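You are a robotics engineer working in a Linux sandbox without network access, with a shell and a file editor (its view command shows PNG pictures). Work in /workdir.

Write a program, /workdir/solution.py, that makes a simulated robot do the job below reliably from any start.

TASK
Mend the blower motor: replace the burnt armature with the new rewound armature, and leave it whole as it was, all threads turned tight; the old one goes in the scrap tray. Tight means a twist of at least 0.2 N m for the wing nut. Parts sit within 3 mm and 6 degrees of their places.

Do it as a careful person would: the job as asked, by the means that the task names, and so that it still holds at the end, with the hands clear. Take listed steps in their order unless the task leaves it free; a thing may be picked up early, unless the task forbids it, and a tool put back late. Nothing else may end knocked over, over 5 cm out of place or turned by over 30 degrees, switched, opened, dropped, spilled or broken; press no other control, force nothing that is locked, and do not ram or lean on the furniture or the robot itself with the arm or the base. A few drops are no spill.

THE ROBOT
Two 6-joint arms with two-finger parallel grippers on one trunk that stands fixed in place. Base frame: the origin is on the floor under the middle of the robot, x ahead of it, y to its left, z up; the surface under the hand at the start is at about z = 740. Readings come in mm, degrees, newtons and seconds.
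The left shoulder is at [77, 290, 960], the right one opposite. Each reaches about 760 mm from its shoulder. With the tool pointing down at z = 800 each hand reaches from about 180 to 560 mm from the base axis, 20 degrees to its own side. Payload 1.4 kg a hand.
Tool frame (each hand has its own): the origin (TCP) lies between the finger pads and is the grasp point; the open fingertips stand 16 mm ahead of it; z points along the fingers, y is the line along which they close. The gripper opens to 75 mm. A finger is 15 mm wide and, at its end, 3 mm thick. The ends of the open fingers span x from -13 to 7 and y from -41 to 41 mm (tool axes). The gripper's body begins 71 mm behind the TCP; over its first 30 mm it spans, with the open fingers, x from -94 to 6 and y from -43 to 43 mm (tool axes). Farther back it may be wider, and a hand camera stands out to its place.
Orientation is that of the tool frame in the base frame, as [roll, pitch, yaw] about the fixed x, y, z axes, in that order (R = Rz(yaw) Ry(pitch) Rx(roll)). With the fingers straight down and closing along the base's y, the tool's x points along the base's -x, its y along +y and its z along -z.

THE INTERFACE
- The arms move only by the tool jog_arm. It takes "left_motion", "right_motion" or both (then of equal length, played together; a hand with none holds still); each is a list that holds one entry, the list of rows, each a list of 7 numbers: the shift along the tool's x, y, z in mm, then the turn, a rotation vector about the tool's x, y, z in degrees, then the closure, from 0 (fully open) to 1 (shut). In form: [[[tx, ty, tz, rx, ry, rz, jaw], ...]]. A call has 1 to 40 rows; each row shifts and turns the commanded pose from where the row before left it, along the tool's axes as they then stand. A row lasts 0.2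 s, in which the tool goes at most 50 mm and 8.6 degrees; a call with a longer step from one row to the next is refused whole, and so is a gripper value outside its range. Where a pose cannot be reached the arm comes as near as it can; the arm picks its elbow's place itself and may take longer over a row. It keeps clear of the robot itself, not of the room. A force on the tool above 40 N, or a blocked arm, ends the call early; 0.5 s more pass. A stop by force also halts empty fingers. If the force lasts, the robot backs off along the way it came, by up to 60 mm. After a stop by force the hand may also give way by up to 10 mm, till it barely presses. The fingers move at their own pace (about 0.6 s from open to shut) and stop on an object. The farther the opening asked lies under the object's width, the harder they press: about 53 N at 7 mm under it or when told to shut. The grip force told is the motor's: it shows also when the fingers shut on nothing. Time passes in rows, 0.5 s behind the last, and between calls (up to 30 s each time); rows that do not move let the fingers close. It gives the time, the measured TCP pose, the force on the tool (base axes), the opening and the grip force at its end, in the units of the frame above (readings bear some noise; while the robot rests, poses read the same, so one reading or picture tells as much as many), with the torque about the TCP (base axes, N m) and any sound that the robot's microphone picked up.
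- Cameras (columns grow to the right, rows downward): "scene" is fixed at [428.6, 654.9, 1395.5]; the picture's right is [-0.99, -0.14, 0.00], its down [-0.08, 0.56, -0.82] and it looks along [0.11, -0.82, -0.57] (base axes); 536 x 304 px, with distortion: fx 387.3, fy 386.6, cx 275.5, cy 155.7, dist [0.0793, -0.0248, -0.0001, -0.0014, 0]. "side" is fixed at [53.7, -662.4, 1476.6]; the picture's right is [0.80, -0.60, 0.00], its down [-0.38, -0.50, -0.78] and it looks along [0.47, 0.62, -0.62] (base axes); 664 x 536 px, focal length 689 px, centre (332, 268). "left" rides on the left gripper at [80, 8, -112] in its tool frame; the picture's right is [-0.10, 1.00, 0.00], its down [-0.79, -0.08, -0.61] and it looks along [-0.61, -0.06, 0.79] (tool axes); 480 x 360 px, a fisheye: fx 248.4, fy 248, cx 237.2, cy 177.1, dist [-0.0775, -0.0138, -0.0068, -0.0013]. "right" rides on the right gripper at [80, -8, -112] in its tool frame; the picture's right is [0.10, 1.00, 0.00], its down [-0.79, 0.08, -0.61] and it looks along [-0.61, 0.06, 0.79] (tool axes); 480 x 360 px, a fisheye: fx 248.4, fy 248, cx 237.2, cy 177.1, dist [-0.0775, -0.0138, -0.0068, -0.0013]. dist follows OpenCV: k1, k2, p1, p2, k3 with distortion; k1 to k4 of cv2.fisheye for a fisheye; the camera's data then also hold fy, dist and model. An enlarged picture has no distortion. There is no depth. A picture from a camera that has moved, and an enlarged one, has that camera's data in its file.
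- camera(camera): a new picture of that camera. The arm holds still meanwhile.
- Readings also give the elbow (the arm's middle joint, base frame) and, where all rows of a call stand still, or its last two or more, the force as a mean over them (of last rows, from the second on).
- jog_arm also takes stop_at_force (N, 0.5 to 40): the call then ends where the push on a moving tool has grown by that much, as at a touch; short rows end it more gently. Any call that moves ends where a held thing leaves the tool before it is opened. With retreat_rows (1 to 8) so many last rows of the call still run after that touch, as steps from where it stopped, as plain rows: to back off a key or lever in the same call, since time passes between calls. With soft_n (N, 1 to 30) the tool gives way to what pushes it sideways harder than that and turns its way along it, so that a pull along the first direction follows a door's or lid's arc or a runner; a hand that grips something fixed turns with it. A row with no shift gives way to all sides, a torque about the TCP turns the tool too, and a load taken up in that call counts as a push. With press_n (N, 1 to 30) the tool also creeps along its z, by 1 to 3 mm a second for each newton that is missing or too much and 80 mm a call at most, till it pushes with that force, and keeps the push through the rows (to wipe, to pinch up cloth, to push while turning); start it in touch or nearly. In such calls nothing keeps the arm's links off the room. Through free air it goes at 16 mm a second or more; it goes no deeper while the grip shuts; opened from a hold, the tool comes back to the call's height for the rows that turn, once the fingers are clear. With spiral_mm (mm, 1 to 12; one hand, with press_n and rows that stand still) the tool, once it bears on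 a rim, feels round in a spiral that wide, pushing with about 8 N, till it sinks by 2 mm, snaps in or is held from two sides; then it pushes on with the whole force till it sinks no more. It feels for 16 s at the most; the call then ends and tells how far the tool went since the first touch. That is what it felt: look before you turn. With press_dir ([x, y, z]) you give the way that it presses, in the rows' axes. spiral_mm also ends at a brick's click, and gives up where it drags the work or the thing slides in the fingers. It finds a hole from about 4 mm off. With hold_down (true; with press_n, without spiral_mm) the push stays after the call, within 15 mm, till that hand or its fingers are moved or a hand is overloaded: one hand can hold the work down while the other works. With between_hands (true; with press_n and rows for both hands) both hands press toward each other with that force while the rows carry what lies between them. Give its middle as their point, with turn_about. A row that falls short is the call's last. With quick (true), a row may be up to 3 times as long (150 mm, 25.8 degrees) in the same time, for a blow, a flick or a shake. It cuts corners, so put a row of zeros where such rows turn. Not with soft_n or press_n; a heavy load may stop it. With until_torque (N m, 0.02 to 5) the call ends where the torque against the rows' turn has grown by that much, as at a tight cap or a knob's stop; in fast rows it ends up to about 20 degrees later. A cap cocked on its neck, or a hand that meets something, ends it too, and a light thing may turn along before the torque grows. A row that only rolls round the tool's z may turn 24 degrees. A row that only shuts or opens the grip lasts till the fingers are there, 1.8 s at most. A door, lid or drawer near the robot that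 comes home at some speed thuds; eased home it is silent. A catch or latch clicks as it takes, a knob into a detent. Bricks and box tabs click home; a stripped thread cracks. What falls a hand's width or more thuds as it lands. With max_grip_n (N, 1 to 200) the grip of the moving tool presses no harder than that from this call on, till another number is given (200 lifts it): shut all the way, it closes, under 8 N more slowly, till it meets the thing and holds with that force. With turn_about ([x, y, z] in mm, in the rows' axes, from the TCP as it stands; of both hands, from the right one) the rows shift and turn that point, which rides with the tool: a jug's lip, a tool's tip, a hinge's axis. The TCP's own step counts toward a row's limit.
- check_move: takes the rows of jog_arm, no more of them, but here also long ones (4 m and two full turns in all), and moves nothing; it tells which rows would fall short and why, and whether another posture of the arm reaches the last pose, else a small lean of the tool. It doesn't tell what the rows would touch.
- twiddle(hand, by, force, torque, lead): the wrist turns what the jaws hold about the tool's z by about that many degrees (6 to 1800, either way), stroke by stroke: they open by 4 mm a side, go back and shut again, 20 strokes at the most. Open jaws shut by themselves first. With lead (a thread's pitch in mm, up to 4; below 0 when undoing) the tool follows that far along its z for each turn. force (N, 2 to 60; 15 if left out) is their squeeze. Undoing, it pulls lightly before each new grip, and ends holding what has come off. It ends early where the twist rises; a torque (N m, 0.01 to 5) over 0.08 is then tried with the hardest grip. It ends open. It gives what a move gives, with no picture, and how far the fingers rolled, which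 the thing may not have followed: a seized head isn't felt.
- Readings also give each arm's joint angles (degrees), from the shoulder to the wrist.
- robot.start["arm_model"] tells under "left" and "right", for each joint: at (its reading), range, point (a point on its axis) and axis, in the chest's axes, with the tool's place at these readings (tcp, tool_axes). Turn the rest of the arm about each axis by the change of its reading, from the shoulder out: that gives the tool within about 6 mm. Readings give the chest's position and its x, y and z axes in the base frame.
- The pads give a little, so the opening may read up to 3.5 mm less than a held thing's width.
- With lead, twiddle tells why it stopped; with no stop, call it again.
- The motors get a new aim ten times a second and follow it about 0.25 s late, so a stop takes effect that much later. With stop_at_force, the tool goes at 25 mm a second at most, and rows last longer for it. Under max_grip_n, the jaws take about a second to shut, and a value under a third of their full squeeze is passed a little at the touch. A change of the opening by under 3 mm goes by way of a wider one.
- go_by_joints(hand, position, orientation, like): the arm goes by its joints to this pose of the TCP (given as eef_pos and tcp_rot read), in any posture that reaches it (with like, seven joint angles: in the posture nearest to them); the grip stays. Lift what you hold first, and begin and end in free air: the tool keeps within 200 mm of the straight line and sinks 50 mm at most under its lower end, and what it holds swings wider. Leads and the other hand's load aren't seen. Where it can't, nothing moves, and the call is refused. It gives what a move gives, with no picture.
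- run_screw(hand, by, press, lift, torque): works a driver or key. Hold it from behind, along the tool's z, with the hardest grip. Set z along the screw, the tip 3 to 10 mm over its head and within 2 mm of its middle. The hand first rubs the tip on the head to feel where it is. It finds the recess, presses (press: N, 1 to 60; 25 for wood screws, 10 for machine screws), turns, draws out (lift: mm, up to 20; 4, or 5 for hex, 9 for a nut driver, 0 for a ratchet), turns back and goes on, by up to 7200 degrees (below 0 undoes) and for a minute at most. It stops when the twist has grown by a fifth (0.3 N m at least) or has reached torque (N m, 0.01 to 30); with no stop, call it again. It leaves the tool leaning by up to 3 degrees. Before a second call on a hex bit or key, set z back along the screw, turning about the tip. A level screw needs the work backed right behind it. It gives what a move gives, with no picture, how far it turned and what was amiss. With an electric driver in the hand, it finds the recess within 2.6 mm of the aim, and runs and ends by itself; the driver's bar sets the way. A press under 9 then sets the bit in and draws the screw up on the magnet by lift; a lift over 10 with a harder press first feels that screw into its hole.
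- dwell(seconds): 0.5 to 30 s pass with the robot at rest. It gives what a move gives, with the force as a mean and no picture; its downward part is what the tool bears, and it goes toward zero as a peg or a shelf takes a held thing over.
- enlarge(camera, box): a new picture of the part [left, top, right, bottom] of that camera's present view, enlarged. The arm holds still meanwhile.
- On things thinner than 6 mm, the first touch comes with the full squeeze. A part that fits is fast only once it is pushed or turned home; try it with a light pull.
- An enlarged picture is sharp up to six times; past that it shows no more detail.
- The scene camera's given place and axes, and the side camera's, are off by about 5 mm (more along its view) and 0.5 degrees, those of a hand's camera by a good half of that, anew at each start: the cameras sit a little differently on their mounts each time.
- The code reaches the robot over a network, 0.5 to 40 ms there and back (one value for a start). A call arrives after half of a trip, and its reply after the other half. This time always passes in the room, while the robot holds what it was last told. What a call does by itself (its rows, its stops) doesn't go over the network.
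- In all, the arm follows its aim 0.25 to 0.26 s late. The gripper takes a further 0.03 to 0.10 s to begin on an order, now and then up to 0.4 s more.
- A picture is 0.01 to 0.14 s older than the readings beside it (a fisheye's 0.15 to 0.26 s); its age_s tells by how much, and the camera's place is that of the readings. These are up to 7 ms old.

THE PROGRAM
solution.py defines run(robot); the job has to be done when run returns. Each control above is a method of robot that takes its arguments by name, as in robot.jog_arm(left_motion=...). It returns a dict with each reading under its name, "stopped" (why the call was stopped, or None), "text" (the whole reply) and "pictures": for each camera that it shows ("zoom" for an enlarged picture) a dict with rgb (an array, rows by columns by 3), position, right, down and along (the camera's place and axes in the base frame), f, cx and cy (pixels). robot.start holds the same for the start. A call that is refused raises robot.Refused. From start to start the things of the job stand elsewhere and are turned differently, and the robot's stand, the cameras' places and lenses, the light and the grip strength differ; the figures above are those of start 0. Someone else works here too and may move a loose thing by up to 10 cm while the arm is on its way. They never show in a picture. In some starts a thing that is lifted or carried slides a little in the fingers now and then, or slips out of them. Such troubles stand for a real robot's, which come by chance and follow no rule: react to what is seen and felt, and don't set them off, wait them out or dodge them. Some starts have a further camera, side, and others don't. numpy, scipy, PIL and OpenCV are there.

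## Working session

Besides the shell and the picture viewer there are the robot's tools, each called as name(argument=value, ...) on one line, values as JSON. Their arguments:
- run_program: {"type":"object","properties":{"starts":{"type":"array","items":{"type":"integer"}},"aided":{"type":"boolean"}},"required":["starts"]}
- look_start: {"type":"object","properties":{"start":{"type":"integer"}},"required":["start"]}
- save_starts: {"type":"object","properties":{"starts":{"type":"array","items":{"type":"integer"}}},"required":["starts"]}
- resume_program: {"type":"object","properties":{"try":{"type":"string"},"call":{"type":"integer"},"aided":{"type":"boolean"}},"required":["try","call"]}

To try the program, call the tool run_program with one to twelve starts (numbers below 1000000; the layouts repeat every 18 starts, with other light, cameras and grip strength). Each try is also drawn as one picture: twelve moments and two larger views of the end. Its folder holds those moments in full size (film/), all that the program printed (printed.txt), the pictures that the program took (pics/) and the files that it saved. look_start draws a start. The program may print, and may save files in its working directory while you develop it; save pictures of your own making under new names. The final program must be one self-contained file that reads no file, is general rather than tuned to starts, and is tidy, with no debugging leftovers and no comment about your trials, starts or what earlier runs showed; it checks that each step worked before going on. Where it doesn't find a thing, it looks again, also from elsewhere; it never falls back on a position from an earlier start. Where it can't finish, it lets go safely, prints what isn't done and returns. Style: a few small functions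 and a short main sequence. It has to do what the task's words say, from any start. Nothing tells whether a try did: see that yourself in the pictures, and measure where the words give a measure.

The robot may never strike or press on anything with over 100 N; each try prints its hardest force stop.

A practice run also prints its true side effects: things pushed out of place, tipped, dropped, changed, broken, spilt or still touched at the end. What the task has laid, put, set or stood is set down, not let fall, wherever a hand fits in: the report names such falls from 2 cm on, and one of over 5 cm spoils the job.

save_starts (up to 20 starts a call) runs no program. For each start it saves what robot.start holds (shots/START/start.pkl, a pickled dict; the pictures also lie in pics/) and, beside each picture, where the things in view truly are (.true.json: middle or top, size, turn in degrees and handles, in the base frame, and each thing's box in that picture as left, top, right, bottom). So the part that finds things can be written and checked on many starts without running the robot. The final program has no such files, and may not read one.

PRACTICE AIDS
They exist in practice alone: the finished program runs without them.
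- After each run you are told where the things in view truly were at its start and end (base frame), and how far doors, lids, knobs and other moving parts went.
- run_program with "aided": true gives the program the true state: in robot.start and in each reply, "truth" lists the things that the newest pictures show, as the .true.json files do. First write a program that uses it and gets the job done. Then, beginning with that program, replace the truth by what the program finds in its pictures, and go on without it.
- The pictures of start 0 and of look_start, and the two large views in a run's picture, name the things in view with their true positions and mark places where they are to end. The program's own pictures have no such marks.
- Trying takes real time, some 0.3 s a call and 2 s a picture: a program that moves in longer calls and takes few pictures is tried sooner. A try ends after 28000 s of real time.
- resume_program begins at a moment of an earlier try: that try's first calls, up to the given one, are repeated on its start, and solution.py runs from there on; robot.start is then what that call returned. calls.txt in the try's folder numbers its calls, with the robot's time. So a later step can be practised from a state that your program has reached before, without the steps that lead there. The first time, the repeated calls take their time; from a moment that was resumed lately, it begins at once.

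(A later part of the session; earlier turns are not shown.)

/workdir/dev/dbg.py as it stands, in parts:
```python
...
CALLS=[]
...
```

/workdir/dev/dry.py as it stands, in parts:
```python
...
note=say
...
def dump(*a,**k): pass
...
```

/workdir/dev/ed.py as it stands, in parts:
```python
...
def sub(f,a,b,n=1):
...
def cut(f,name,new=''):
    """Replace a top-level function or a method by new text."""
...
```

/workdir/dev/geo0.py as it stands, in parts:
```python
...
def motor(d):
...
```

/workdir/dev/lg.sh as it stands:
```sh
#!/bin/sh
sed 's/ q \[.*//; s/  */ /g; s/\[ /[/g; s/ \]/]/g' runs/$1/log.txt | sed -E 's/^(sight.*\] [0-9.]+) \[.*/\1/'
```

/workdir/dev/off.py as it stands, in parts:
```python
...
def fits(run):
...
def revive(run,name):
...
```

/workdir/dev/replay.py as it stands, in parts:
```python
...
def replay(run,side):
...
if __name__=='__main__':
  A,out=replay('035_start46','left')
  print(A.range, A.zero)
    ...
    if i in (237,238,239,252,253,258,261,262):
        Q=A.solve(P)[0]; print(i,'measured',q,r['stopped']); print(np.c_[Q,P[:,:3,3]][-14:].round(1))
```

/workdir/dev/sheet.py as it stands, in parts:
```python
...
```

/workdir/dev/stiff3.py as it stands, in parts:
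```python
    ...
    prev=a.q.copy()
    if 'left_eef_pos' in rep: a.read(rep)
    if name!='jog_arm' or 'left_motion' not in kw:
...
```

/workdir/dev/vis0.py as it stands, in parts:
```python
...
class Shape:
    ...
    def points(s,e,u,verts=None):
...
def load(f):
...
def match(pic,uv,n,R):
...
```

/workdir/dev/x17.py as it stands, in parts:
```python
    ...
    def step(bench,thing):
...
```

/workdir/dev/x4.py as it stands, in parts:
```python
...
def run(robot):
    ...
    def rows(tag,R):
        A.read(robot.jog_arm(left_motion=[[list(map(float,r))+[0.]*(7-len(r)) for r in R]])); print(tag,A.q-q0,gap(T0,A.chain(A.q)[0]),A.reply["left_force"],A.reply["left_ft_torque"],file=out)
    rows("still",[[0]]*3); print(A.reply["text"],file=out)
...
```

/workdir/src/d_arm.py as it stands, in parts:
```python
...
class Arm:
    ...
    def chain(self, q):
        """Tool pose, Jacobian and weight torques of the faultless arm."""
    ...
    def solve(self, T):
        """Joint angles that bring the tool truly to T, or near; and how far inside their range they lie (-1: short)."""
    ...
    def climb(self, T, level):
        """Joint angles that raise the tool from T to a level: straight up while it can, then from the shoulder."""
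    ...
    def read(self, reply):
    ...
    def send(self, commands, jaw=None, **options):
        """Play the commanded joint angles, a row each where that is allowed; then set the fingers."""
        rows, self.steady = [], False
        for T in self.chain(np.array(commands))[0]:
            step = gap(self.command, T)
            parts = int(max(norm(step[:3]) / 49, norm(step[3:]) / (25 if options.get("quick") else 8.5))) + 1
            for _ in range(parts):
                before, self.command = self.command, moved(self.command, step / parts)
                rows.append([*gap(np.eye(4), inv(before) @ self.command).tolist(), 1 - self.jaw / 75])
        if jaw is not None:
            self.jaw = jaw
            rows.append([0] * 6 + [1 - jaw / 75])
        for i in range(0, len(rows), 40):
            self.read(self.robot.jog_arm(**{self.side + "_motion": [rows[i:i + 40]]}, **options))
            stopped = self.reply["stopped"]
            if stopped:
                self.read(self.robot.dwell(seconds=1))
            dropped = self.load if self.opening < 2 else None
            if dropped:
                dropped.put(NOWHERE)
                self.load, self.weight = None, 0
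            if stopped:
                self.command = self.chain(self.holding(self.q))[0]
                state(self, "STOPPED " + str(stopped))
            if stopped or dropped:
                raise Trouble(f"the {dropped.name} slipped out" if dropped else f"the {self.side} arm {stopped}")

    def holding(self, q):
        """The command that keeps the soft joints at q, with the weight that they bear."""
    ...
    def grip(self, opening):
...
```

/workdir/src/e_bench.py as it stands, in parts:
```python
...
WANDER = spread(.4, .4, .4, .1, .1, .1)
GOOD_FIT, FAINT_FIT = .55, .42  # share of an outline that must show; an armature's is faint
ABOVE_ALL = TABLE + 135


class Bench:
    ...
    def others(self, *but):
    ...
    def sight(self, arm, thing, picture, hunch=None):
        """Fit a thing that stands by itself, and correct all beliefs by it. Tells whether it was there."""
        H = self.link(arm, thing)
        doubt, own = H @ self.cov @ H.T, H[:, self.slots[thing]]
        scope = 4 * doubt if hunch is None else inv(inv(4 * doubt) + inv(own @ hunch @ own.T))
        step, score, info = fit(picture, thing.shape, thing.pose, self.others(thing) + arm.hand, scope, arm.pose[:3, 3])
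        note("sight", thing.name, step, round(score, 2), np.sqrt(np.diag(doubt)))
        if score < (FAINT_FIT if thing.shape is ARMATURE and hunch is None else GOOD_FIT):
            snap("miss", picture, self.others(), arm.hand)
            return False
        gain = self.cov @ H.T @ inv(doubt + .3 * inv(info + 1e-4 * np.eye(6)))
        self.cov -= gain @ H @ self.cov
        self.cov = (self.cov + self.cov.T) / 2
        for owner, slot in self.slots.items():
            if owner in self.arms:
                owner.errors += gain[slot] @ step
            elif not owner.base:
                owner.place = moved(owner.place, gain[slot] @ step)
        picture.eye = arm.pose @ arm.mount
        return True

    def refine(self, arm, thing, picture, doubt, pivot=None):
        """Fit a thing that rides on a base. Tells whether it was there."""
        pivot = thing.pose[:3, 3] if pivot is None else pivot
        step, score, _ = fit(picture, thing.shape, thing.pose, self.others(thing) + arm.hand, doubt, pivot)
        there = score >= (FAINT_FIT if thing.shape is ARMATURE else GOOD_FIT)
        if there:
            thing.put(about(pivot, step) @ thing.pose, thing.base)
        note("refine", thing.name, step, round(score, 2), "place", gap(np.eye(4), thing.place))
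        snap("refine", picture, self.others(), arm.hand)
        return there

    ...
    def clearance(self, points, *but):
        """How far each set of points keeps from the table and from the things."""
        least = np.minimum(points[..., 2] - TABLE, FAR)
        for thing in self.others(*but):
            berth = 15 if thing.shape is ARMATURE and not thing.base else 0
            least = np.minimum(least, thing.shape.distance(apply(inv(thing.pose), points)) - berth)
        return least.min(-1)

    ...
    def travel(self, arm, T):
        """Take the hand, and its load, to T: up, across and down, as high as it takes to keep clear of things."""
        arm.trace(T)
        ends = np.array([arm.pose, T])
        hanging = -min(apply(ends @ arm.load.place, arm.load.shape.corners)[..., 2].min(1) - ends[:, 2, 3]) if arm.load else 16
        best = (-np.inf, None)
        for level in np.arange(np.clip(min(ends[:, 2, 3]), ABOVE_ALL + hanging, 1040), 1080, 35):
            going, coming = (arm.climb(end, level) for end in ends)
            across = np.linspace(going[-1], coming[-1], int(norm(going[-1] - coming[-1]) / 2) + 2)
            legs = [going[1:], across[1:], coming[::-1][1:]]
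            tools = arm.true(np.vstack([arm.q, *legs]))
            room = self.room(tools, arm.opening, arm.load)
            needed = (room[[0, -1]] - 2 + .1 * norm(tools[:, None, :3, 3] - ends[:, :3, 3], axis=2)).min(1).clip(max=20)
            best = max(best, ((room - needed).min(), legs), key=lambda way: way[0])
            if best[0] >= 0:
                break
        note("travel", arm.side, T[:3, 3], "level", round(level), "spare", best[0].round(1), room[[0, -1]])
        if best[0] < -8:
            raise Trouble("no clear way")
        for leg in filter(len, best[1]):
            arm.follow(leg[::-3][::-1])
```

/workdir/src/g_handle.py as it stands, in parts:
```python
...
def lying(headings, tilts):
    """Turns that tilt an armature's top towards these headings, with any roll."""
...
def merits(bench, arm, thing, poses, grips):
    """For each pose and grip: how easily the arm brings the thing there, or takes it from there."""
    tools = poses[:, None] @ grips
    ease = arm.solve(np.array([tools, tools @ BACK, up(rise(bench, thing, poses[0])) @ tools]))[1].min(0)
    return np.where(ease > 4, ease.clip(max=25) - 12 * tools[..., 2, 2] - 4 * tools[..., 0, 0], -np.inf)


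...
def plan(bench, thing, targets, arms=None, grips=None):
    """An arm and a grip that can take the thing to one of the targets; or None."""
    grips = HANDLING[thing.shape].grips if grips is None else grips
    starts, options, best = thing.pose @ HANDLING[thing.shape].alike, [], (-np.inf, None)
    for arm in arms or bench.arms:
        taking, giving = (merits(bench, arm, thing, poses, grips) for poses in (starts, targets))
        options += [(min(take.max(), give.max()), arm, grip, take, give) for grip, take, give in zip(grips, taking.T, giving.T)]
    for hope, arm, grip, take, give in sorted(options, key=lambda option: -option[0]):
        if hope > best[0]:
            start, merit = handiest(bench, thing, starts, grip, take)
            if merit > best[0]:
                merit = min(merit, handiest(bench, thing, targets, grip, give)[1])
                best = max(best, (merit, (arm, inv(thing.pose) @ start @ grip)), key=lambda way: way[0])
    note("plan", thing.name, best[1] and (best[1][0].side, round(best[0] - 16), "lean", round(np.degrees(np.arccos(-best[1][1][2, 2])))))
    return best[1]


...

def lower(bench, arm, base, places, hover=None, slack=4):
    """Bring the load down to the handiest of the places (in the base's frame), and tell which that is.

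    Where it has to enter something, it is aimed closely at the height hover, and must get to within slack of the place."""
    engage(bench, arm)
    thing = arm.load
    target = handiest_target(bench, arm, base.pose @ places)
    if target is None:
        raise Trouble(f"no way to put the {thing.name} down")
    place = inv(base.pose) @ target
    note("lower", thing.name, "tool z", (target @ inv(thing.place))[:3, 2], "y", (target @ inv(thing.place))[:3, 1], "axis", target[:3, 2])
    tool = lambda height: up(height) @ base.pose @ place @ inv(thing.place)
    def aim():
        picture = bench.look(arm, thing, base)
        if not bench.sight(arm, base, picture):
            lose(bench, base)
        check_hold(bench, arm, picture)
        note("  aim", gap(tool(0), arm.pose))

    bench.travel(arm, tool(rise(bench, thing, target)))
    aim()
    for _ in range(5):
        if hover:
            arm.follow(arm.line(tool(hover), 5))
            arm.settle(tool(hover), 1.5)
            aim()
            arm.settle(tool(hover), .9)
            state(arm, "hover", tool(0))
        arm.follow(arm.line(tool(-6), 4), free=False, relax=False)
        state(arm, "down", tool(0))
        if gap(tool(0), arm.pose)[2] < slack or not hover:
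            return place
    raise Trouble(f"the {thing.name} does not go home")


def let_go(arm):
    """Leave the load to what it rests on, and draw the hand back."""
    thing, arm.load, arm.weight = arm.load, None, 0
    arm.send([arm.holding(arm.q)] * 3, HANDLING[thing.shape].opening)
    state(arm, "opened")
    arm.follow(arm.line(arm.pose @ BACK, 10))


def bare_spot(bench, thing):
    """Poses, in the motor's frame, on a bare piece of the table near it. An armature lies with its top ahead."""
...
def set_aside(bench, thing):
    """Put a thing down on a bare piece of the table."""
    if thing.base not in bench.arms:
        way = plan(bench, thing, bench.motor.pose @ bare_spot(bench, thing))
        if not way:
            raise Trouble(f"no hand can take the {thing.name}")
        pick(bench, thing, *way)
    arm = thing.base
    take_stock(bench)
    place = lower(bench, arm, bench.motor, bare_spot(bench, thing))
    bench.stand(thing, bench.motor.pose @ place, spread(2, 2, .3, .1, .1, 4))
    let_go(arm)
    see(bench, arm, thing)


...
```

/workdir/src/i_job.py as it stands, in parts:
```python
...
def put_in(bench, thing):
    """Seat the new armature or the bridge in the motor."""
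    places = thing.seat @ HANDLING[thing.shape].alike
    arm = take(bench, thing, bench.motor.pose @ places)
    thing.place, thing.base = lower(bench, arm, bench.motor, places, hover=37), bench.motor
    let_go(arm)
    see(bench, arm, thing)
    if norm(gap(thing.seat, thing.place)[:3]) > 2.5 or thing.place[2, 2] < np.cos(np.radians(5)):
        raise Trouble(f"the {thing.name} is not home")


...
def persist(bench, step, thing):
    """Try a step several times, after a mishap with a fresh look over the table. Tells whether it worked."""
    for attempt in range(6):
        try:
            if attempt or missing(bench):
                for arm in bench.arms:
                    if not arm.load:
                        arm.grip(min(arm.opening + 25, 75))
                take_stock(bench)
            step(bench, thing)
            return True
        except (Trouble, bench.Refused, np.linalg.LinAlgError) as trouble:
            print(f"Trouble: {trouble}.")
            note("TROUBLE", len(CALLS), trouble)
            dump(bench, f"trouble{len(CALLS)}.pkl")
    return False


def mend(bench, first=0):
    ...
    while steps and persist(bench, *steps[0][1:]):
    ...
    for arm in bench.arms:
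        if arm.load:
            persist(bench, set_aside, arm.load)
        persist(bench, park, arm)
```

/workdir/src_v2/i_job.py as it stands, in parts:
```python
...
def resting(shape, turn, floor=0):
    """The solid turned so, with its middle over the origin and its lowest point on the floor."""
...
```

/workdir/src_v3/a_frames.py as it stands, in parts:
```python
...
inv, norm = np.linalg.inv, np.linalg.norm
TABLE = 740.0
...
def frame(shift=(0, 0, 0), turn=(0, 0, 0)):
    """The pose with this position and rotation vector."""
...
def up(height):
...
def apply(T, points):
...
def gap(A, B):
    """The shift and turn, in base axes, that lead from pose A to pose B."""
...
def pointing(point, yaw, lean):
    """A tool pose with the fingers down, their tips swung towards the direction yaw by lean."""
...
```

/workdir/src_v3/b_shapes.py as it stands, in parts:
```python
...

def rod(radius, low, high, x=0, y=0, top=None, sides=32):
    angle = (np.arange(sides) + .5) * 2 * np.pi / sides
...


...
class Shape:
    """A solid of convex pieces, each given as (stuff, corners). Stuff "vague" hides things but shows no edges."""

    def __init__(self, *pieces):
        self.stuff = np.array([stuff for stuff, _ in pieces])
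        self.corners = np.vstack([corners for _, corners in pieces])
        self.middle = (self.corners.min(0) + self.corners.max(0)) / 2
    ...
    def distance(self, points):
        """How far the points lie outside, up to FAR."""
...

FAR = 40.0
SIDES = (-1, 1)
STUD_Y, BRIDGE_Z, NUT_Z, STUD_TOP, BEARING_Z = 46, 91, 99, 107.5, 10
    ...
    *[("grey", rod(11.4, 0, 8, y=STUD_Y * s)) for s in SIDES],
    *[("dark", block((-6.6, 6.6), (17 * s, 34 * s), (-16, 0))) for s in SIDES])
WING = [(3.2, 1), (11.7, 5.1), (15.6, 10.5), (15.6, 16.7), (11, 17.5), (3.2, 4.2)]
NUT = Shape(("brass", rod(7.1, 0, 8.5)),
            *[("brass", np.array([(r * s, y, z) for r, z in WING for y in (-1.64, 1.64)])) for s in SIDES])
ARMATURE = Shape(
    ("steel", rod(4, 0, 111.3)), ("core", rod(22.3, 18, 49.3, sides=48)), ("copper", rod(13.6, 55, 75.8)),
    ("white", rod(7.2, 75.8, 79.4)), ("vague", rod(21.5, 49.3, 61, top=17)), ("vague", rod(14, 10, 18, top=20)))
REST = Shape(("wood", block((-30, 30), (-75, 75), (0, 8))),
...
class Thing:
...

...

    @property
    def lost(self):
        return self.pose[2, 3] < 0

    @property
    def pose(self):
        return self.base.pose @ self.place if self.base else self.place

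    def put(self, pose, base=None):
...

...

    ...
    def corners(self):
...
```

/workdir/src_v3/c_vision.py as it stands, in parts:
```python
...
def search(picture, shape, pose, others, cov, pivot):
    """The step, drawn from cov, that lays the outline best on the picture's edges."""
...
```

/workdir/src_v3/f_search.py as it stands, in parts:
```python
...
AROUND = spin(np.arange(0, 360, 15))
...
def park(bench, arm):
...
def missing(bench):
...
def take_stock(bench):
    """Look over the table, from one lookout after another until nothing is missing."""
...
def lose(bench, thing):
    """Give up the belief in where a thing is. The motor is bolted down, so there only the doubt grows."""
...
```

```bash
cd /workdir; export PYTHONPATH=$PYTHONPATH:dev; python3 - <<'EOF'
from replay import *
for run in ('038_start48','038_start64','035_start46'):
    A,out=replay(run,'left')
    print(run,A.range.T)
    for k,(i,P,q,r) in enumerate(out):
        if r['stopped'] and 'blocked' in r['stopped']:
            Q=A.solve(P)[0]; print(i,'t',out[k-1][3]['t'],r['t'],'before',out[k-1][2],'measured',q,r['left_eef_pos'],r['left_force'],r['left_ft_torque'],'\nthen',out[k+1][2],r['stopped'][:20], len(P),'elbow',r['left_elbow'],'right',r['right_eef_pos'],r['right_elbow']); print(np.c_[np.arange(1,len(P)+1),Q,P[:,:3,3]][::3].round(1))
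EOF
```

```text
038_start48 [[-148.  -88.  -10.  -88.    2. -118.]
 [ 173.  118.  175.   88.  178.  118.]]
243 t 479.4 487.9 before [11.43 41.19 47.52 78.35 92.18  2.43] measured [39.84 43.97 73.9   5.93 76.49 64.61] [490.7, -160.2, 946.8] [-0.1, 0.1, -3.4] [0.16, 0.07, -0.02] 
then [39.84 43.96 73.93  5.94 76.48 64.6 ] stopped in row 37 (l 37 elbow [216.0, 170.0, 1150.1] right [268.8, -300.6, 1019.8] [22.9, -300.0, 1218.0]
[[   1.    11.4   39.7   47.1   77.6   92.2    2.9  504.4  214.8  993.3]
 [   4.    11.8   40.5   47.7   77.    91.6    3.5  504.3  209.1  984.7]
 [   7.    13.4   40.6   49.    72.4   90.4    7.2  515.2  187.1  979.8]
 [  10.    16.3   40.6   51.6   63.9   88.4   13.7  533.   146.   974.4]
 [  13.    19.9   40.5   54.8   53.3   86.    21.7  549.5   93.3  972.3]
 [  16.    23.9   40.5   58.3   41.5   83.4   30.7  559.4   33.5  975.7]
 [  19.    28.    40.5   62.    29.6   80.7   39.9  559.4  -27.1  984.6]
 [  22.    31.9   40.5   65.5   18.3   78.3   48.7  549.5  -82.   997.2]
 [  25.    35.3   40.5   68.5    8.5   76.3   56.2  533.3 -126.2 1010.6]
 [  28.    37.9   40.5   70.9    1.    74.8   62.1  516.2 -157.5 1022.1]
 [  31.    39.5   40.6   72.4   -3.7   73.9   65.8  503.4 -175.7 1029.7]
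 [  34.    40.1   40.6   72.9   -5.3   73.5   67.1  498.7 -181.7 1032.3]
 [  37.    40.    39.9   72.5   -4.9   73.8   66.8  500.3 -179.8 1041.2]]
038_start64 [[-148.  -88.  -10.  -88.    2. -118.]
 [ 173.  118.  175.   88.  178.  118.]]
261 t 506.7 514.9 before [ 15.6   1.7 114.    9.9 104.8  12. ] measured [41.74 53.59 40.33 40.83 89.41 84.79] [513.6, -165.7, 988.0] [0.7, -0.6, -2.1] [0.13, -0.07, 0.01] 
then [41.75 53.73 40.51 40.72 89.41 84.84] stopped in row 36 (l 36 elbow [232.8, 145.0, 1117.0] right [283.4, -294.8, 1021.4] [24.9, -299.0, 1218.0]
[[   1.    16.2    1.2  112.2    6.7  105.3   12.9  509.5  205.5 1026.2]
 [   4.    17.1    2.6  109.6    8.   104.6   15.4  514.4  192.6 1030.9]
 [   7.    18.9    6.1  104.2   10.   103.2   20.8  525.9  164.4 1037.4]
 [  10.    21.6   11.4   96.5   12.7  101.3   28.7  540.2  122.2 1044.9]
 [  13.    25.    17.9   86.9   16.    98.8   38.3  552.5   69.3 1052.3]
 [  16.    28.6   25.1   76.4   19.7   96.2   48.8  559.2   10.5 1058.1]
 [  19.    32.3   32.4   65.8   23.4   93.5   59.5  558.3  -48.2 1061.3]
 [  22.    35.8   39.2   55.8   26.9   91.    69.4  550.8 -101.1 1061.9]
 [  25.    38.7   45.    47.4   29.8   88.9   77.8  539.5 -143.7 1060.4]
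 [  28.    40.9   49.3   41.2   32.    87.4   83.9  528.4 -173.5 1058.1]
 [  31.    42.1   51.7   37.7   33.2   86.5   87.3  521.2 -189.6 1056.4]
 [  34.    42.4   52.2   37.    33.4   86.4   88.   519.7 -192.6 1056. ]]
035_start46 [[-148.  -88.  -10.  -88.    2. -118.]
 [ 173.  118.  175.   88.  178.  118.]]
239 t 489.9 490.7 before [38.15 63.6  29.78 45.98 75.13 83.87] measured [38.23 66.34 32.49 49.88 77.59 83.3 ] [503.6, -149.3, 890.9] [3.6, -2.5, -4.5] [0.2, 0.0, 0.0] 
then [38.24 67.52 31.28 49.88 77.59 83.31] stopped in row 2 (le 14 elbow [266.0, 138.1, 1066.0] right [283.9, -294.8, 1020.8] [23.0, -299.1, 1217.9]
[[   1.    38.3   74.5   -0.7   56.    72.4   84.4  519.8 -180.4 1013. ]
 [   4.    38.6   77.3   -2.1   53.5   71.7   84.2  522.8 -188.7  999.2]
 [   7.    38.6   62.1   42.9   24.8   71.7   84.1  525.4 -190.9  934.1]
 [  10.    38.6   64.3   48.1   17.5   71.7   84.1  526.7 -191.9  893.2]
 [  13.    38.4   63.8   48.    17.4   72.    84.5  529.7 -191.3  899.5]]
258 t 516.2 520.0 before [38.39 66.55 48.73 21.32 74.37 83.43] measured [38.33 60.33 30.49 45.68 76.61 82.39] [516.7, -164.3, 979.3] [0.3, -0.7, -1.7] [0.15, -0.02, 0.04] 
then [38.32 60.33 30.58 45.65 76.61 82.38] stopped in row 13 (l 13 elbow [255.9, 144.8, 1091.0] right [283.7, -294.3, 1020.7] [23.0, -299.1, 1217.9]
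[[   1.    38.2   65.1   49.8   20.8   74.1   82.9  522.9 -175.5  859.7]
 [   4.    38.4   63.8   41.4   30.5   74.2   83.1  523.3 -178.4  907.9]
 [   7.    38.7   71.2   11.2   50.9   74.5   83.3  523.4 -182.1  980.2]
 [  10.    38.8   65.4   16.2   47.9   74.7   83.3  522.6 -183.2 1019.4]
 [  13.    38.8   67.5   13.8   49.    74.6   83.3  523.4 -183.3 1010. ]]
```

```bash
cd /workdir; export PYTHONPATH=$PYTHONPATH:dev; python3 - <<'EOF'
from replay import *
for run in sorted(os.listdir('runs')):
    if not run.startswith(('035','038','034','033','032')) or run.endswith('57'): continue
    for side in ('left','right'):
        try: A,out=replay(run,side)
        except Exception as e: print(run,e); break
        rows=[]
        for k,(i,P,q,r) in enumerate(out):
            if len(P):
                g=gap(A.chain(q)[0],P[-1])
                if norm(g[:3])>46 or r['stopped']: rows.append(f"{i}:{norm(g[:3]):.0f}/{norm(g[3:]):.0f}"+('*' if r['stopped'] else ''))
        if rows: print(run,side,' '.join(rows))
EOF
```

```text
032_start5 left 199:57/10 200:57/10 202:51/9
033_start22 left 61:46/6
035_start46 left 238:108/15 239:50/20* 258:37/6* 262:251/50* 280:46/6 281:47/6
038_start48 left 243:97/16* 261:50/7
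038_start54 left 440:47/7 441:46/7
038_start55 left 480:3/1*
038_start64 left 261:77/13* 339:48/6 340:47/6 341:46/6 342:48/6 493:46/6 497:46/6 498:46/6
```

```bash
cd /workdir; export PYTHONPATH=$PYTHONPATH:dev; ls runs/038_start48/*.pkl runs/038_start64/*.pkl runs/035_start46/*.pkl | grep trouble; python3 - <<'EOF'
from replay import *
for run,name,call in (('038_start48','trouble244',243),('038_start64','trouble262',261),('035_start46','trouble259',258)):
    b=revive(run,name); A=b.arms[0]
    _,out=replay(run,'left')
    P=[o for o in out if o[0]==call][0][1]
    A.range[2,0]=-10
    e=A.errors.copy(); A.errors[:]=0
    for T in P[-1:-16:-3]:
        qc=A.solve(T)[0]; q=qc.copy()
        for _ in range(20): q=q+.5*(qc-A.holding(q))
        g=gap(A.chain(q)[0],T); print(run,'q',q,'sag',round(norm(g[:3])),round(norm(g[3:]),1),'joint',qc-q,'at',A.chain(q)[0][:3,3],'lean',round(np.degrees(np.arccos(-A.chain(q)[0][2,2]))))
EOF
for r in 038_start48 038_start64 035_start46; do sh dev/lg.sh $r | grep -A1 "plan burnt\|lower burnt" | grep -v "^--" | cut -c1-150; done
```

```text
runs/035_start46/trouble240.pkl
runs/035_start46/trouble256.pkl
runs/035_start46/trouble259.pkl
runs/035_start46/trouble263.pkl
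runs/038_start48/trouble244.pkl
runs/038_start64/trouble262.pkl
038_start48 q [40.   42.02 73.58  0.42 74.9  65.65] sag 52 8.4 joint [-0.04 -2.11 -1.11 -5.31 -1.09  1.11] at [ 495.37 -172.15  989.62] lean 65
038_start48 q [40.15 42.67 74.02 -0.02 74.66 65.98] sag 52 8.3 joint [-0.04 -2.11 -1.1  -5.27 -1.12  1.11] at [ 493.4  -173.61  981.12] lean 64
038_start48 q [39.58 42.66 73.5   1.53 75.   64.73] sag 52 8.3 joint [-0.04 -2.1  -1.1  -5.21 -1.14  1.09] at [ 497.7  -167.36  979.  ] lean 63
038_start48 q [37.92 42.62 71.98  6.06 75.99 61.07] sag 50 8.1 joint [-0.04 -2.09 -1.08 -5.04 -1.19  1.05] at [ 509.38 -148.36  973.08] lean 60
038_start48 q [35.3  42.57 69.58 13.23 77.55 55.28] sag 48 7.8 joint [-0.04 -2.05 -1.05 -4.72 -1.24  0.96] at [ 524.93 -116.27  964.72] lean 56
038_start64 q [41.86 53.46 38.77 37.4  87.59 85.93] sag 49 7.8 joint [ 0.34 -1.94 -1.28 -4.38 -0.96  1.76] at [ 518.29 -178.78 1013.16] lean 50
038_start64 q [42.01 54.11 38.32 37.76 87.35 86.27] sag 49 7.7 joint [ 0.34 -1.94 -1.27 -4.34 -0.98  1.75] at [ 516.88 -180.79 1008.48] lean 50
038_start64 q [41.48 53.05 39.84 37.22 87.7  84.77] sag 49 7.7 joint [ 0.34 -1.93 -1.27 -4.32 -0.96  1.75] at [ 519.96 -173.88 1009.57] lean 50
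038_start64 q [39.93 49.96 44.28 35.62 88.71 80.39] sag 48 7.6 joint [ 0.34 -1.9  -1.27 -4.28 -0.89  1.74] at [ 528.16 -153.17 1012.47] lean 50
038_start64 q [37.49 45.09 51.28 33.12 90.32 73.5 ] sag 47 7.6 joint [ 0.34 -1.85 -1.26 -4.21 -0.77  1.7 ] at [ 538.68 -119.01 1016.12] lean 51
035_start46 q [38.83 69.31 14.93 53.12 76.93 82.47] sag 44 7.2 joint [-0.02 -1.85 -1.14 -4.11 -2.3   0.86] at [ 518.83 -172.16  967.17] lean 44
035_start46 q [38.87 67.26 17.4  52.02 76.94 82.48] sag 45 7.2 joint [-0.02 -1.85 -1.15 -4.17 -2.28  0.87] at [ 517.84 -171.95  976.02] lean 45
035_start46 q [38.7  73.05 12.34 54.78 76.83 82.44] sag 43 7.1 joint [-0.02 -1.84 -1.12 -3.88 -2.38  0.81] at [ 518.59 -170.48  939.13] lean 42
035_start46 q [38.4  65.57 42.52 34.21 76.66 82.33] sag 43 6.9 joint [-0.02 -1.81 -1.13 -3.69 -2.45  0.77] at [ 515.32 -164.11  867.84] lean 40
035_start46 q [38.2  66.88 50.94 24.49 76.53 82.17] sag 44 6.9 joint [-0.02 -1.8  -1.11 -3.68 -2.46  0.77] at [ 513.12 -159.86  820.1 ] lean 40
plan burnt armature ('left', 19, 'lean', 10)
travel left [480.29 245.64 900.73] level 926 spare 2.0 [24.18 21.99]
lower burnt armature tool z [0.5 -0.74 -0.46] y [0.05 0.55 -0.83] axis [-0.35 0.79 0.5]
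travel left [513.2 -137.3 827.48] level 982 spare 0.1 [14.64 19.84]
lower burnt armature tool z [0.21 -0.86 -0.46] y [0.23 0.5 -0.83] axis [-0.05 0.86 0.5]
travel left [528.5 -133.34 827.56] level 982 spare 2.0 [25. 20.]
plan burnt armature ('left', 19, 'lean', 50)
travel left [427.81 218.37 882.35] level 926 spare 2.4 [22.38 25.]
lower burnt armature tool z [0.41 -0.46 -0.79] y [-0.54 0.58 -0.61] axis [0.29 0.81 0.5]
travel left [496.92 -167.01 828.34] level 979 spare 1.0 [15.72 19.9]
lower burnt armature tool z [0.41 -0.46 -0.79] y [-0.54 0.58 -0.61] axis [0.29 0.81 0.5]
travel left [496.98 -167.01 828.36] level 960 spare 2.0 [25. 19.9]
plan burnt armature ('left', 21, 'lean', 40)
travel left [438.14 218.03 888.73] level 926 spare 2.7 [25. 22.67]
lower burnt armature tool z [0.26 -0.58 -0.77] y [-0.55 0.57 -0.61] axis [0.29 0.81 0.5]
travel left [499.69 -166.76 828.39] level 978 spare 1.0 [15.65 19.84]
lower burnt armature tool z [0.26 -0.58 -0.77] y [-0.55 0.57 -0.61] axis [0.29 0.81 0.5]
travel left [499.94 -166.77 828.39] level 970 spare 2.0 [25. 19.85]
lower burnt armature tool z [0.11 -0.88 -0.46] y [0.16 0.47 -0.87] axis [0.29 0.81 0.5]
travel left [501.53 -163.06 826.81] level 980 spare 2.0 [25. 19.77]
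```

```bash
cd /workdir; export PYTHONPATH=$PYTHONPATH:dev; grep -h "!!" runs/03[2-8]*/log.txt | sed -E 's/[0-9.]+/N/g' | sort | uniq -c | cut -c1-220; python3 - <<'EOF'
from off import *
import collections
S=collections.defaultdict(list)
for run in sorted(os.listdir('runs')):
    if not run.startswith(('035','038','034')): continue
    f=open(f'runs/{run}/fits.pkl','rb')
    while 1:
        try: d=pickle.load(f)
        except EOFError: break
        if d['who'].startswith('spot<'): continue
        S[(d['shape'] if isinstance(d['shape'],str) else 'fingers',d['who'])].append(d['score'])
for k,v in sorted(S.items()):
    v=np.sort(v); print(k,len(v),'low',v[:9],'med',round(np.median(v),2))
EOF
```

```text
     79    !! N dwell ['stops so far: N']
     35    !! N dwell ['stops so far: N, the hardest at N N']
      1    !! N jog_arm ["left hand out of reach, approached as far as the arm can: row N (row N: the arm would meet the robot's body; short by N mm and N degrees)"]
      1    !! N jog_arm ['heard: thud', 'stopped in row N (left hand): the held thing left the tool; the commanded pose is now the measured one']
      8    !! N jog_arm ['left hand out of reach, approached as far as the arm can: row N (row N: joint N at its end (N is at the shoulder); short by N mm and N degrees)']
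      4    !! N jog_arm ['stops so far: N', 'stopped in row N (left hand): the arm was blocked; the commanded pose is now the measured one']
    498    !! N jog_arm ['stops so far: N']
      1    !! N jog_arm ['stops so far: N, the hardest at N N', 'stopped in row N (left hand): the force on the tool passed its limit at N N (the readings are from after the stop); the commanded pose is now the measured 
    254    !! N jog_arm ['stops so far: N, the hardest at N N']
('ARMATURE', 'refine<<genexpr>') 95 low [0.57 0.61 0.61 0.61 0.63 0.64 0.64 0.64 0.65] med 0.72
('ARMATURE', 'refine<check_hold') 25 low [0.51 0.67 0.69 0.69 0.71 0.71 0.71 0.72 0.72] med 0.73
('ARMATURE', 'refine<see') 45 low [0.58 0.6  0.6  0.6  0.62 0.64 0.64 0.67 0.67] med 0.76
('ARMATURE', 'refine<spot_in_motor') 12 low [0.   0.08 0.09 0.1  0.16 0.18 0.19 0.2  0.21] med 0.18
('ARMATURE', 'sight<overlook') 80 low [0.51 0.6  0.61 0.62 0.62 0.64 0.65 0.65 0.66] med 0.72
('ARMATURE', 'sight<see') 52 low [0.52 0.54 0.54 0.55 0.55 0.55 0.56 0.57 0.57] med 0.68
('ARMATURE', 'sight<spot') 78 low [0.12 0.52 0.55 0.57 0.57 0.59 0.59 0.6  0.6 ] med 0.69
('BRIDGE', 'refine<<genexpr>') 30 low [0.75 0.76 0.76 0.76 0.77 0.77 0.78 0.78 0.78] med 0.8
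('BRIDGE', 'refine<check_hold') 26 low [0.68 0.74 0.78 0.84 0.84 0.84 0.87 0.88 0.89] med 0.91
('BRIDGE', 'refine<see') 35 low [0.8  0.8  0.8  0.81 0.82 0.82 0.82 0.82 0.82] med 0.88
('BRIDGE', 'refine<spot_in_motor') 21 low [0.   0.   0.   0.   0.15 0.18 0.18 0.2  0.21] med 0.26
('BRIDGE', 'sight<overlook') 9 low [0.86 0.91 0.92 0.92 0.93 0.93 0.94 0.95 0.96] med 0.93
('BRIDGE', 'sight<see') 34 low [0.04 0.37 0.72 0.74 0.76 0.77 0.79 0.79 0.8 ] med 0.85
('BRIDGE', 'sight<spot') 18 low [0.08 0.11 0.12 0.12 0.13 0.14 0.14 0.15 0.15] med 0.15
('NUT', 'refine<<genexpr>') 54 low [0.71 0.72 0.73 0.73 0.76 0.76 0.77 0.77 0.78] med 0.85
('NUT', 'refine<check_hold') 55 low [0.75 0.77 0.79 0.8  0.81 0.81 0.82 0.82 0.84] med 0.9
('NUT', 'refine<see') 234 low [0.77 0.78 0.79 0.8  0.8  0.82 0.82 0.82 0.82] med 0.9
('NUT', 'sight<overlook') 103 low [0.75 0.78 0.78 0.79 0.8  0.8  0.8  0.81 0.81] med 0.87
('NUT', 'sight<see') 64 low [0.71 0.74 0.74 0.76 0.76 0.76 0.77 0.77 0.77] med 0.84
('REST', 'sight<aim') 56 low [0.09 0.33 0.43 0.49 0.68 0.69 0.69 0.7  0.7 ] med 0.72
('REST', 'sight<overlook') 102 low [0.72 0.73 0.74 0.74 0.74 0.75 0.75 0.75 0.76] med 0.8
('REST', 'sight<see') 12 low [0.7  0.7  0.72 0.74 0.74 0.75 0.77 0.77 0.79] med 0.76
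('REST', 'sight<spot') 56 low [0.66 0.67 0.68 0.68 0.68 0.68 0.68 0.69 0.69] med 0.73
('STATOR', 'sight<aim') 126 low [0.   0.   0.   0.   0.   0.   0.67 0.73 0.74] med 0.88
('STATOR', 'sight<overlook') 134 low [0.   0.   0.   0.7  0.72 0.74 0.79 0.79 0.8 ] med 0.88
('STATOR', 'sight<see') 302 low [0.77 0.77 0.77 0.77 0.78 0.78 0.78 0.79 0.79] med 0.88
('STATOR', 'sight<spot') 52 low [0.26 0.29 0.34 0.39 0.78 0.78 0.78 0.8  0.8 ] med 0.84
('TRAY', 'sight<aim') 12 low [0.62 0.66 0.66 0.67 0.68 0.7  0.8  0.8  0.88] med 0.75
('TRAY', 'sight<overlook') 72 low [0.72 0.72 0.73 0.74 0.74 0.74 0.74 0.74 0.74] med 0.77
('TRAY', 'sight<spot') 48 low [0.69 0.7  0.72 0.73 0.73 0.74 0.74 0.75 0.75] med 0.76
('fingers', 'calibrate<overlook') 42 low [0.62 0.65 0.65 0.66 0.66 0.68 0.69 0.7  0.7 ] med 0.75
```

```bash
cd /workdir; export PYTHONPATH=$PYTHONPATH:dev; cp -r src src_v4; python3 - <<'EOF'
from ed import *
# thresholds per shape
sub('src/b_shapes.py','''    """A solid of convex pieces, each given as (stuff, corners). Stuff "vague" hides things but shows no edges."""

    def __init__(self, *pieces):
        self.stuff = np.array([stuff for stuff, _ in pieces])
''','''    """A solid of convex pieces, each given as (stuff, corners). Stuff "vague" hides things but shows no edges."""

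    def __init__(self, *pieces, least_fit=GOOD_FIT):
        self.stuff, self.least_fit = np.array([stuff for stuff, _ in pieces]), least_fit
''')
sub('src/b_shapes.py','''def rod(radius''','''GOOD_FIT = .55  # the share of an outline that has to show in a picture
FAR = 40.0


def rod(radius''')
sub('src/b_shapes.py','FAR = 40.0\nSIDES','SIDES')
sub('src/b_shapes.py','''(17 * s, 34 * s), (-16, 0))) for s in SIDES])''','''(17 * s, 34 * s), (-16, 0))) for s in SIDES], least_fit=.63)''')
sub('src/b_shapes.py','''for y in (-1.64, 1.64)])) for s in SIDES])''','''for y in (-1.64, 1.64)])) for s in SIDES], least_fit=.63)''')
sub('src/b_shapes.py','''("vague", rod(14, 10, 18, top=20)))''','''("vague", rod(14, 10, 18, top=20)),
    least_fit=.42)''')
sub('src/e_bench.py','''GOOD_FIT, FAINT_FIT = .55, .42  # share of an outline that must show; an armature's is faint
''','')
sub('src/e_bench.py','''        if score < (FAINT_FIT if thing.shape is ARMATURE and hunch is None else GOOD_FIT):''','''        if score < thing.shape.least_fit or hunch is not None and score < GOOD_FIT:''')
sub('src/e_bench.py','''score >= (FAINT_FIT if thing.shape is ARMATURE else GOOD_FIT)''','score >= thing.shape.least_fit')
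# the robot's stand
sub('src/e_bench.py','''ABOVE_ALL = TABLE + 135
''','''ABOVE_ALL = TABLE + 135
STAND_X, STAND_Z = 175, 865  # a hand has to keep ahead of the robot's stand, or above it
''')
sub('src/e_bench.py','''keeps from the table and from the things."""
        least = np.minimum(points[..., 2] - TABLE, FAR)
''','''keeps from the table, the robot's stand and the things."""
        x, z = points[..., 0], points[..., 2]
        least = np.minimum(z - TABLE, np.maximum(x - STAND_X, z - STAND_Z)).clip(max=FAR)
''')
sub('src/e_bench.py','''        hanging = -min(apply(ends @ arm.load.place, arm.load.shape.corners)[..., 2].min(1) - ends[:, 2, 3]) if arm.load else 16
        best = (-np.inf, None)
        for level in np.arange(np.clip(min(ends[:, 2, 3]), ABOVE_ALL + hanging, 1040), 1080, 35):
            going, coming = (arm.climb(end, level) for end in ends)
''','''        heights, best = ends[:, 2, 3], (-np.inf, None)
        hanging = heights - apply(ends @ arm.load.place, arm.load.shape.corners)[..., 2].min(1) if arm.load else np.full(2, 16)
        lowest = np.clip(min(heights), ABOVE_ALL + hanging, 1040)
        for higher in np.arange(0, 1080 - max(lowest), 35):
            going, coming = map(arm.climb, ends, lowest + higher)
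''')
sub('src/e_bench.py','"level", round(level)','"level", (lowest + higher).round()')
# out of reach
sub('src/d_arm.py','''            stopped = self.reply["stopped"]
''','''            stopped = self.reply["stopped"] or "out of reach" in self.reply["text"] and "fell short"
''')
sub('src/g_handle.py','ease.clip(max=25)','ease.clip(max=15)')
sub('src/g_handle.py','round(best[0] - 16)','round(best[0], 1)')
sub('src/g_handle.py','''def lower(bench, arm, base, places, hover=None, slack=4):
    """Bring the load down to the handiest of the places (in the base's frame), and tell which that is.

    Where it has to enter something, it is aimed closely at the height hover, and must get to within slack of the place."""''','''def lower(bench, arm, base, places, hover=0, slack=5, beside=False):
    """Bring the load down to the handiest of the places (in the base's frame), to within slack; tell which that is.

    Where it has to enter something, it is aimed closely at the height hover. Beside its base, that need not be seen."""''')
sub('src/g_handle.py','''        if not bench.sight(arm, base, picture):
            lose(bench, base)
        check_hold''','''        if not bench.sight(arm, base, picture) and not beside:
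            lose(bench, base)
        check_hold''')
sub('src/g_handle.py','''    for _ in range(5):
        if hover:''','''    for _ in range(5 if hover else 1):
        if hover:''')
sub('src/g_handle.py','''< slack or not hover:''','''< slack:''')
sub('src/g_handle.py','''places, hover=37)''' if False else '''    take_stock(bench)
    place = lower(bench, arm, bench.motor, bare_spot(bench, thing))''','''    place = lower(bench, arm, bench.motor, bare_spot(bench, thing), beside=True)''')
sub('src/i_job.py','places, hover=37)','places, hover=37, slack=4)')
sub('src/i_job.py','''    """Try a step several times, after a mishap with a fresh look over the table. Tells whether it worked."""
    for attempt in range(6):
        try:
            if attempt or missing(bench):
                for arm in bench.arms:
                    if not arm.load:
                        arm.grip(min(arm.opening + 25, 75))
                take_stock(bench)
''','''    """Try a step several times, each with a fresh look over the table. Tells whether it worked."""
    for _ in range(6):
        try:
            for arm in bench.arms:
                if not arm.load and arm.opening < 35:
                    arm.grip(arm.opening + 25)
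            take_stock(bench)
''')
EOF
grep -n "^def bare_spot" -A10 src/g_handle.py
```

```text
166:def bare_spot(bench, thing):
167-    """Poses, in the motor's frame, on a bare piece of the table near it. An armature lies with its top ahead."""
168-    laid, middle = thing.shape is ARMATURE, bench.motor.pose[:2, 3]
169-    spots = np.insert(middle + np.mgrid[-170:171:20, -290:251:20].reshape(2, -1).T, 2, TABLE, axis=1)
170-    room = np.min([norm(spots[:, None, :2] - other.corners[:, :2], axis=2).min(1) - 80 * (other.shape is ARMATURE and not other.base)
171-                   for other in bench.others(thing)], 0) - np.ptp(thing.shape.corners, axis=0).max() / 2
172-    room = np.minimum(room, 10 + bench.room(up(36) @ pointing(spots, 0, 5), 48, but=[thing]))
173-    cost = norm(spots[:, :2] - middle - (-110, -200 if laid else 80), axis=1) + 20 * (30 - room).clip(0) + 1000 * (spots[:, 0] < 290)
174-    return inv(bench.motor.pose) @ frame(spots[cost.argmin()]) @ resting(thing.shape, lying((-20, 0, 20), (75, 90)) if laid else AROUND)
175-
176-
```

```bash
cd /workdir; export PYTHONPATH=$PYTHONPATH:dev; python3 - <<'EOF'
from ed import *
cut('src/g_handle.py','bare_spot','''def bare_spot(bench, thing):
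    """Poses, in the motor's frame, on a bare piece of the table near it. An armature lies with its top ahead."""
    laid, middle = thing.shape is ARMATURE, bench.motor.pose[:2, 3]
    spots = np.insert(np.mgrid[335:516:20, -290:251:20].reshape(2, -1).T + (0, middle[1]), 2, TABLE, axis=1)
    apart = np.min([norm(spots[:, None, :2] - other.corners[:, :2], axis=2).min(1) - 5 * other.berth
                    for other in bench.others(thing)], 0) - np.ptp(thing.shape.corners, axis=0).max() / 2
    room = np.minimum(apart, 10 + bench.room(up(36) @ pointing(spots, 0, 5), 48, but=[thing]))
    cost = norm(spots[:, :2] - middle - (-110, -200 if laid else 40), axis=1) + 20 * (30 - room).clip(0)
    turns = lying((-20, 0, 20), (75, 90)) if laid else AROUND
    return inv(bench.motor.pose) @ frame(spots[cost.argmin()]) @ resting(thing.shape, turns)
''')
sub('src/b_shapes.py','''    @property
    def pose(self):
        return self.base.pose''','''    @property
    def berth(self):
        """The extra distance to keep: an armature that stands by itself topples at a touch."""
        return 15 if self.shape is ARMATURE and not self.base else 0

    @property
    def pose(self):
        return self.base.pose''')
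sub('src/e_bench.py','''            berth = 15 if thing.shape is ARMATURE and not thing.base else 0
            least = np.minimum(least, thing.shape.distance(apply(inv(thing.pose), points)) - berth)''','''            least = np.minimum(least, thing.shape.distance(apply(inv(thing.pose), points)) - thing.berth)''')
cut('src/i_job.py','persist','''def start_afresh(bench):
    """Free the fingers of whatever they do not carry, and look over the table."""
    for arm in bench.arms:
        if not arm.load and arm.opening < 35:
            arm.grip(arm.opening + 25)
    take_stock(bench)


def attempt(bench, step, *arguments):
    """Tells whether the step worked."""
    try:
        step(bench, *arguments)
        return True
    except (Trouble, bench.Refused, np.linalg.LinAlgError) as trouble:
        print(f"Trouble: {trouble}.")
        note("TROUBLE", len(CALLS), trouble)
        dump(bench, f"trouble{len(CALLS)}.pkl")
        return False


def persist(bench, step, thing):
    return any(attempt(bench, start_afresh) and attempt(bench, step, thing) for _ in range(6))


def withdraw(bench, arm):
    """Set down what the hand still holds, and take it clear of the work."""
    if arm.load:
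        set_aside(bench, arm.load)
    park(bench, arm)
''')
sub('src/i_job.py','''        if arm.load:
            persist(bench, set_aside, arm.load)
        persist(bench, park, arm)''','''        any(attempt(bench, withdraw, arm) for _ in range(3))''')
sub('src/i_job.py','''        let_go(arm)
        take_stock(bench)
    old.put''','''        let_go(arm)
        take_stock(bench)
    old.put''')
EOF
cat > dev/all.sh <<'EOF'
#!/bin/sh
export PYTHONPATH=$PYTHONPATH:dev OMP_NUM_THREADS=1 OPENBLAS_NUM_THREADS=1
python3 dev/dry.py dev/x16.py 0 1 2 3 4 5 6 7 8 > /tmp/dryA.txt 2>&1 &
python3 dev/dry.py dev/x16.py 9 10 11 12 13 14 15 16 17 > /tmp/dryB.txt 2>&1
wait; cat /tmp/dryA.txt /tmp/dryB.txt > /tmp/dry.txt
EOF
V=plan,wrench,TROUBLE,lower,travel sh dev/all.sh; python3 - <<'EOF'
import re
L=open('/tmp/dry.txt').read().split('\n'); out=''
for i,l in enumerate(L):
    s=l.strip()
    if re.fullmatch(r'\d+',s): out+='\n'+s+': '
    elif s.startswith('plan'): m=re.match(r"plan (\w+) \w+ \('(.)\w+', [a-z.0-9]*\(?([-\d.]+)\)?, 'lean', (\d+)",s); out+=(f'{m[1][:3]}{m[2].upper()}{m[4]}/{float(m[3]):.0f} ' if m else s+' ')
    elif s.startswith('lower'):
        z=[float(x) for x in re.search(r'tool z \[([^]]*)\]',s)[1].split()]; import math
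        p=[float(x) for x in re.search(r'\[([^]]*)\]',L[i+1])[1].split()]
        if 'burnt' in s or p[2]<800: out+=f'>({p[0]:.0f},{p[1]:.0f})l{math.degrees(math.acos(min(1,-z[2]))):.0f} '
    elif s.startswith(('TROUBLE','FAILED','Not done','Traceback')): out+=s+' '
    elif s.startswith('travel'):
        sp=float(re.search(r'spare (\S+)',s)[1])
        if sp<0: out+=f'!spare{sp} '
    elif s.startswith('{'): out+=re.sub(r"[^\d ]",'',s)
print(out)
EOF
```

```text
0: >(364,139)l24 >(386,200)l11 bruL20/26 >(345,40)l20 burR40/27 >(525,-311)l39 newL40/27 bruL20/26 winL25/29 winL10/31  130  436  37250 17 
1: >(374,169)l20 >(396,450)l11 bruL20/20 >(577,448)l20 burL20/24 >(547,-161)l62 newL20/30 bruL20/20 winL20/30 winL10/24  115  430  37315 19 
2: >(364,139)l24 >(386,200)l11 bruL20/26 >(345,40)l20 burR40/27 >(525,-311)l39 newL20/30 bruL20/26 winL25/29 winL10/31  130  435  37095 19 
3: >(316,240)l0 >(336,300)l0 bruL0/27 >(437,340)l0 burL50/25 >(474,-212)l38 newL20/30 bruL0/27 winL5/31 winL5/31  109  349  33220 17 
4: >(364,139)l24 >(386,200)l11 bruL20/26 >(345,40)l20 burR40/27 >(525,-311)l39 newL40/27 bruL20/26 winL25/29 winL10/31  130  436  37250 18 
5: >(366,240)l11 >(346,300)l0 bruL5/27 >(347,140)l0 burR50/25 >(537,-281)l26 newL10/31 bruL5/27 winL10/31 winL5/30  124  354  33690 15 
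6: >(366,240)l11 >(386,300)l0 bruL5/27 >(347,140)l0 burR50/25 >(537,-281)l26 newL20/30 bruL5/27 winL10/31 winL5/30  124  354  33820 17 
7: >(365,189)l14 >(386,250)l0 bruL15/27 >(348,90)l14 burR40/26 >(525,-339)l39 newR40/26 bruL15/27 winL15/30 winL5/27  129  435  36995 17 
8: >(366,340)l0 >(386,400)l0 bruL0/27 >(347,240)l0 burL40/27 >(525,-111)l39 newL40/27 bruL0/27 winL5/30 winL5/31  109  352  33635 15 
9: >(365,189)l14 >(386,250)l0 bruL15/27 >(348,90)l14 burR40/26 >(525,-339)l39 newL40/27 bruL15/27 winL15/30 winL5/26  130  434  36870 19 
10: >(366,290)l0 >(386,350)l0 bruL0/27 >(487,390)l0 burL40/26 >(511,-160)l39 newL10/31 bruL0/27 winL5/27 winL5/31  109  348  33275 17 
11: >(316,340)l0 >(336,400)l0 bruL0/27 >(437,440)l0 burL40/27 >(475,-111)l39 newL30/29 bruL0/27 winL5/31 winL5/31  109  348  33475 18 
12: >(366,290)l0 >(386,350)l0 bruL0/27 >(347,190)l0 burL40/26 >(511,-160)l39 newL30/29 bruL0/27 winL5/27 winL5/31  109  348  33165 16 
13: >(366,290)l0 >(386,350)l0 bruL0/27 >(487,390)l0 burL40/26 >(511,-160)l39 newL10/31 bruL0/27 winL5/27 winL5/31  109  348  33275 16 
14: >(385,269)l14 >(326,250)l0 bruL15/27 >(488,291)l14 burR40/26 >(525,-261)l39 newL20/30 bruL15/27 winL15/30 winL5/26  130  434  37060 18 
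15: >(336,320)l0 >(396,320)l0 bruL0/27 >(357,420)l0 burR40/25 >(487,-283)l39 newL10/31 bruL0/27 winL5/31 winL5/31  124  353  33975 16 
16: >(316,340)l0 >(336,400)l0 bruL0/27 >(437,440)l0 burL40/27 >(475,-111)l39 newL10/31 bruL0/27 winL5/31 winL5/31  109  348  33405 16 
17: >(366,240)l11 >(386,300)l0 bruL5/27 >(347,140)l0 burR50/25 >(537,-281)l26 newL30/29 bruL5/27 winL10/31 winL5/30  124  354  33830 16 Traceback (most recent call last):
  File "<stdin>", line 2, in <module>
  File "/workdir/dev/ed.py", line 7, in cut
    f='/workdir/src/'+f; s=open(f).read()
                           ~~~~^^^
FileNotFoundError: [Errno 2] No such file or directory: '/workdir/src/src/g_handle.py'
```

```bash
cd /workdir; cat dev/ed.py; diff -rq src src_v4
```

```text
import re
def sub(f,a,b,n=1):
    f='/workdir/src/'+f if '/' not in f else f
    s=open(f).read(); assert a in s,(f,a); open(f,'w').write(s.replace(a,b) if n==0 else s.replace(a,b,n))
def cut(f,name,new=''):
    """Replace a top-level function or a method by new text."""
    f='/workdir/src/'+f; s=open(f).read()
    m=re.search(r'^( *)def '+name+r'\(.*?(?=^\1\S|^\S|\Z)',s,flags=re.S|re.M); assert m,name
    body=m.group(0); tail=body[len(body.rstrip('\n')):]
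    open(f,'w').write(s[:m.start()]+(new.strip('\n')+tail if new else '')+s[m.end():])
Files src/b_shapes.py and src_v4/b_shapes.py differ
Files src/d_arm.py and src_v4/d_arm.py differ
Files src/e_bench.py and src_v4/e_bench.py differ
Files src/g_handle.py and src_v4/g_handle.py differ
Files src/i_job.py and src_v4/i_job.py differ
```

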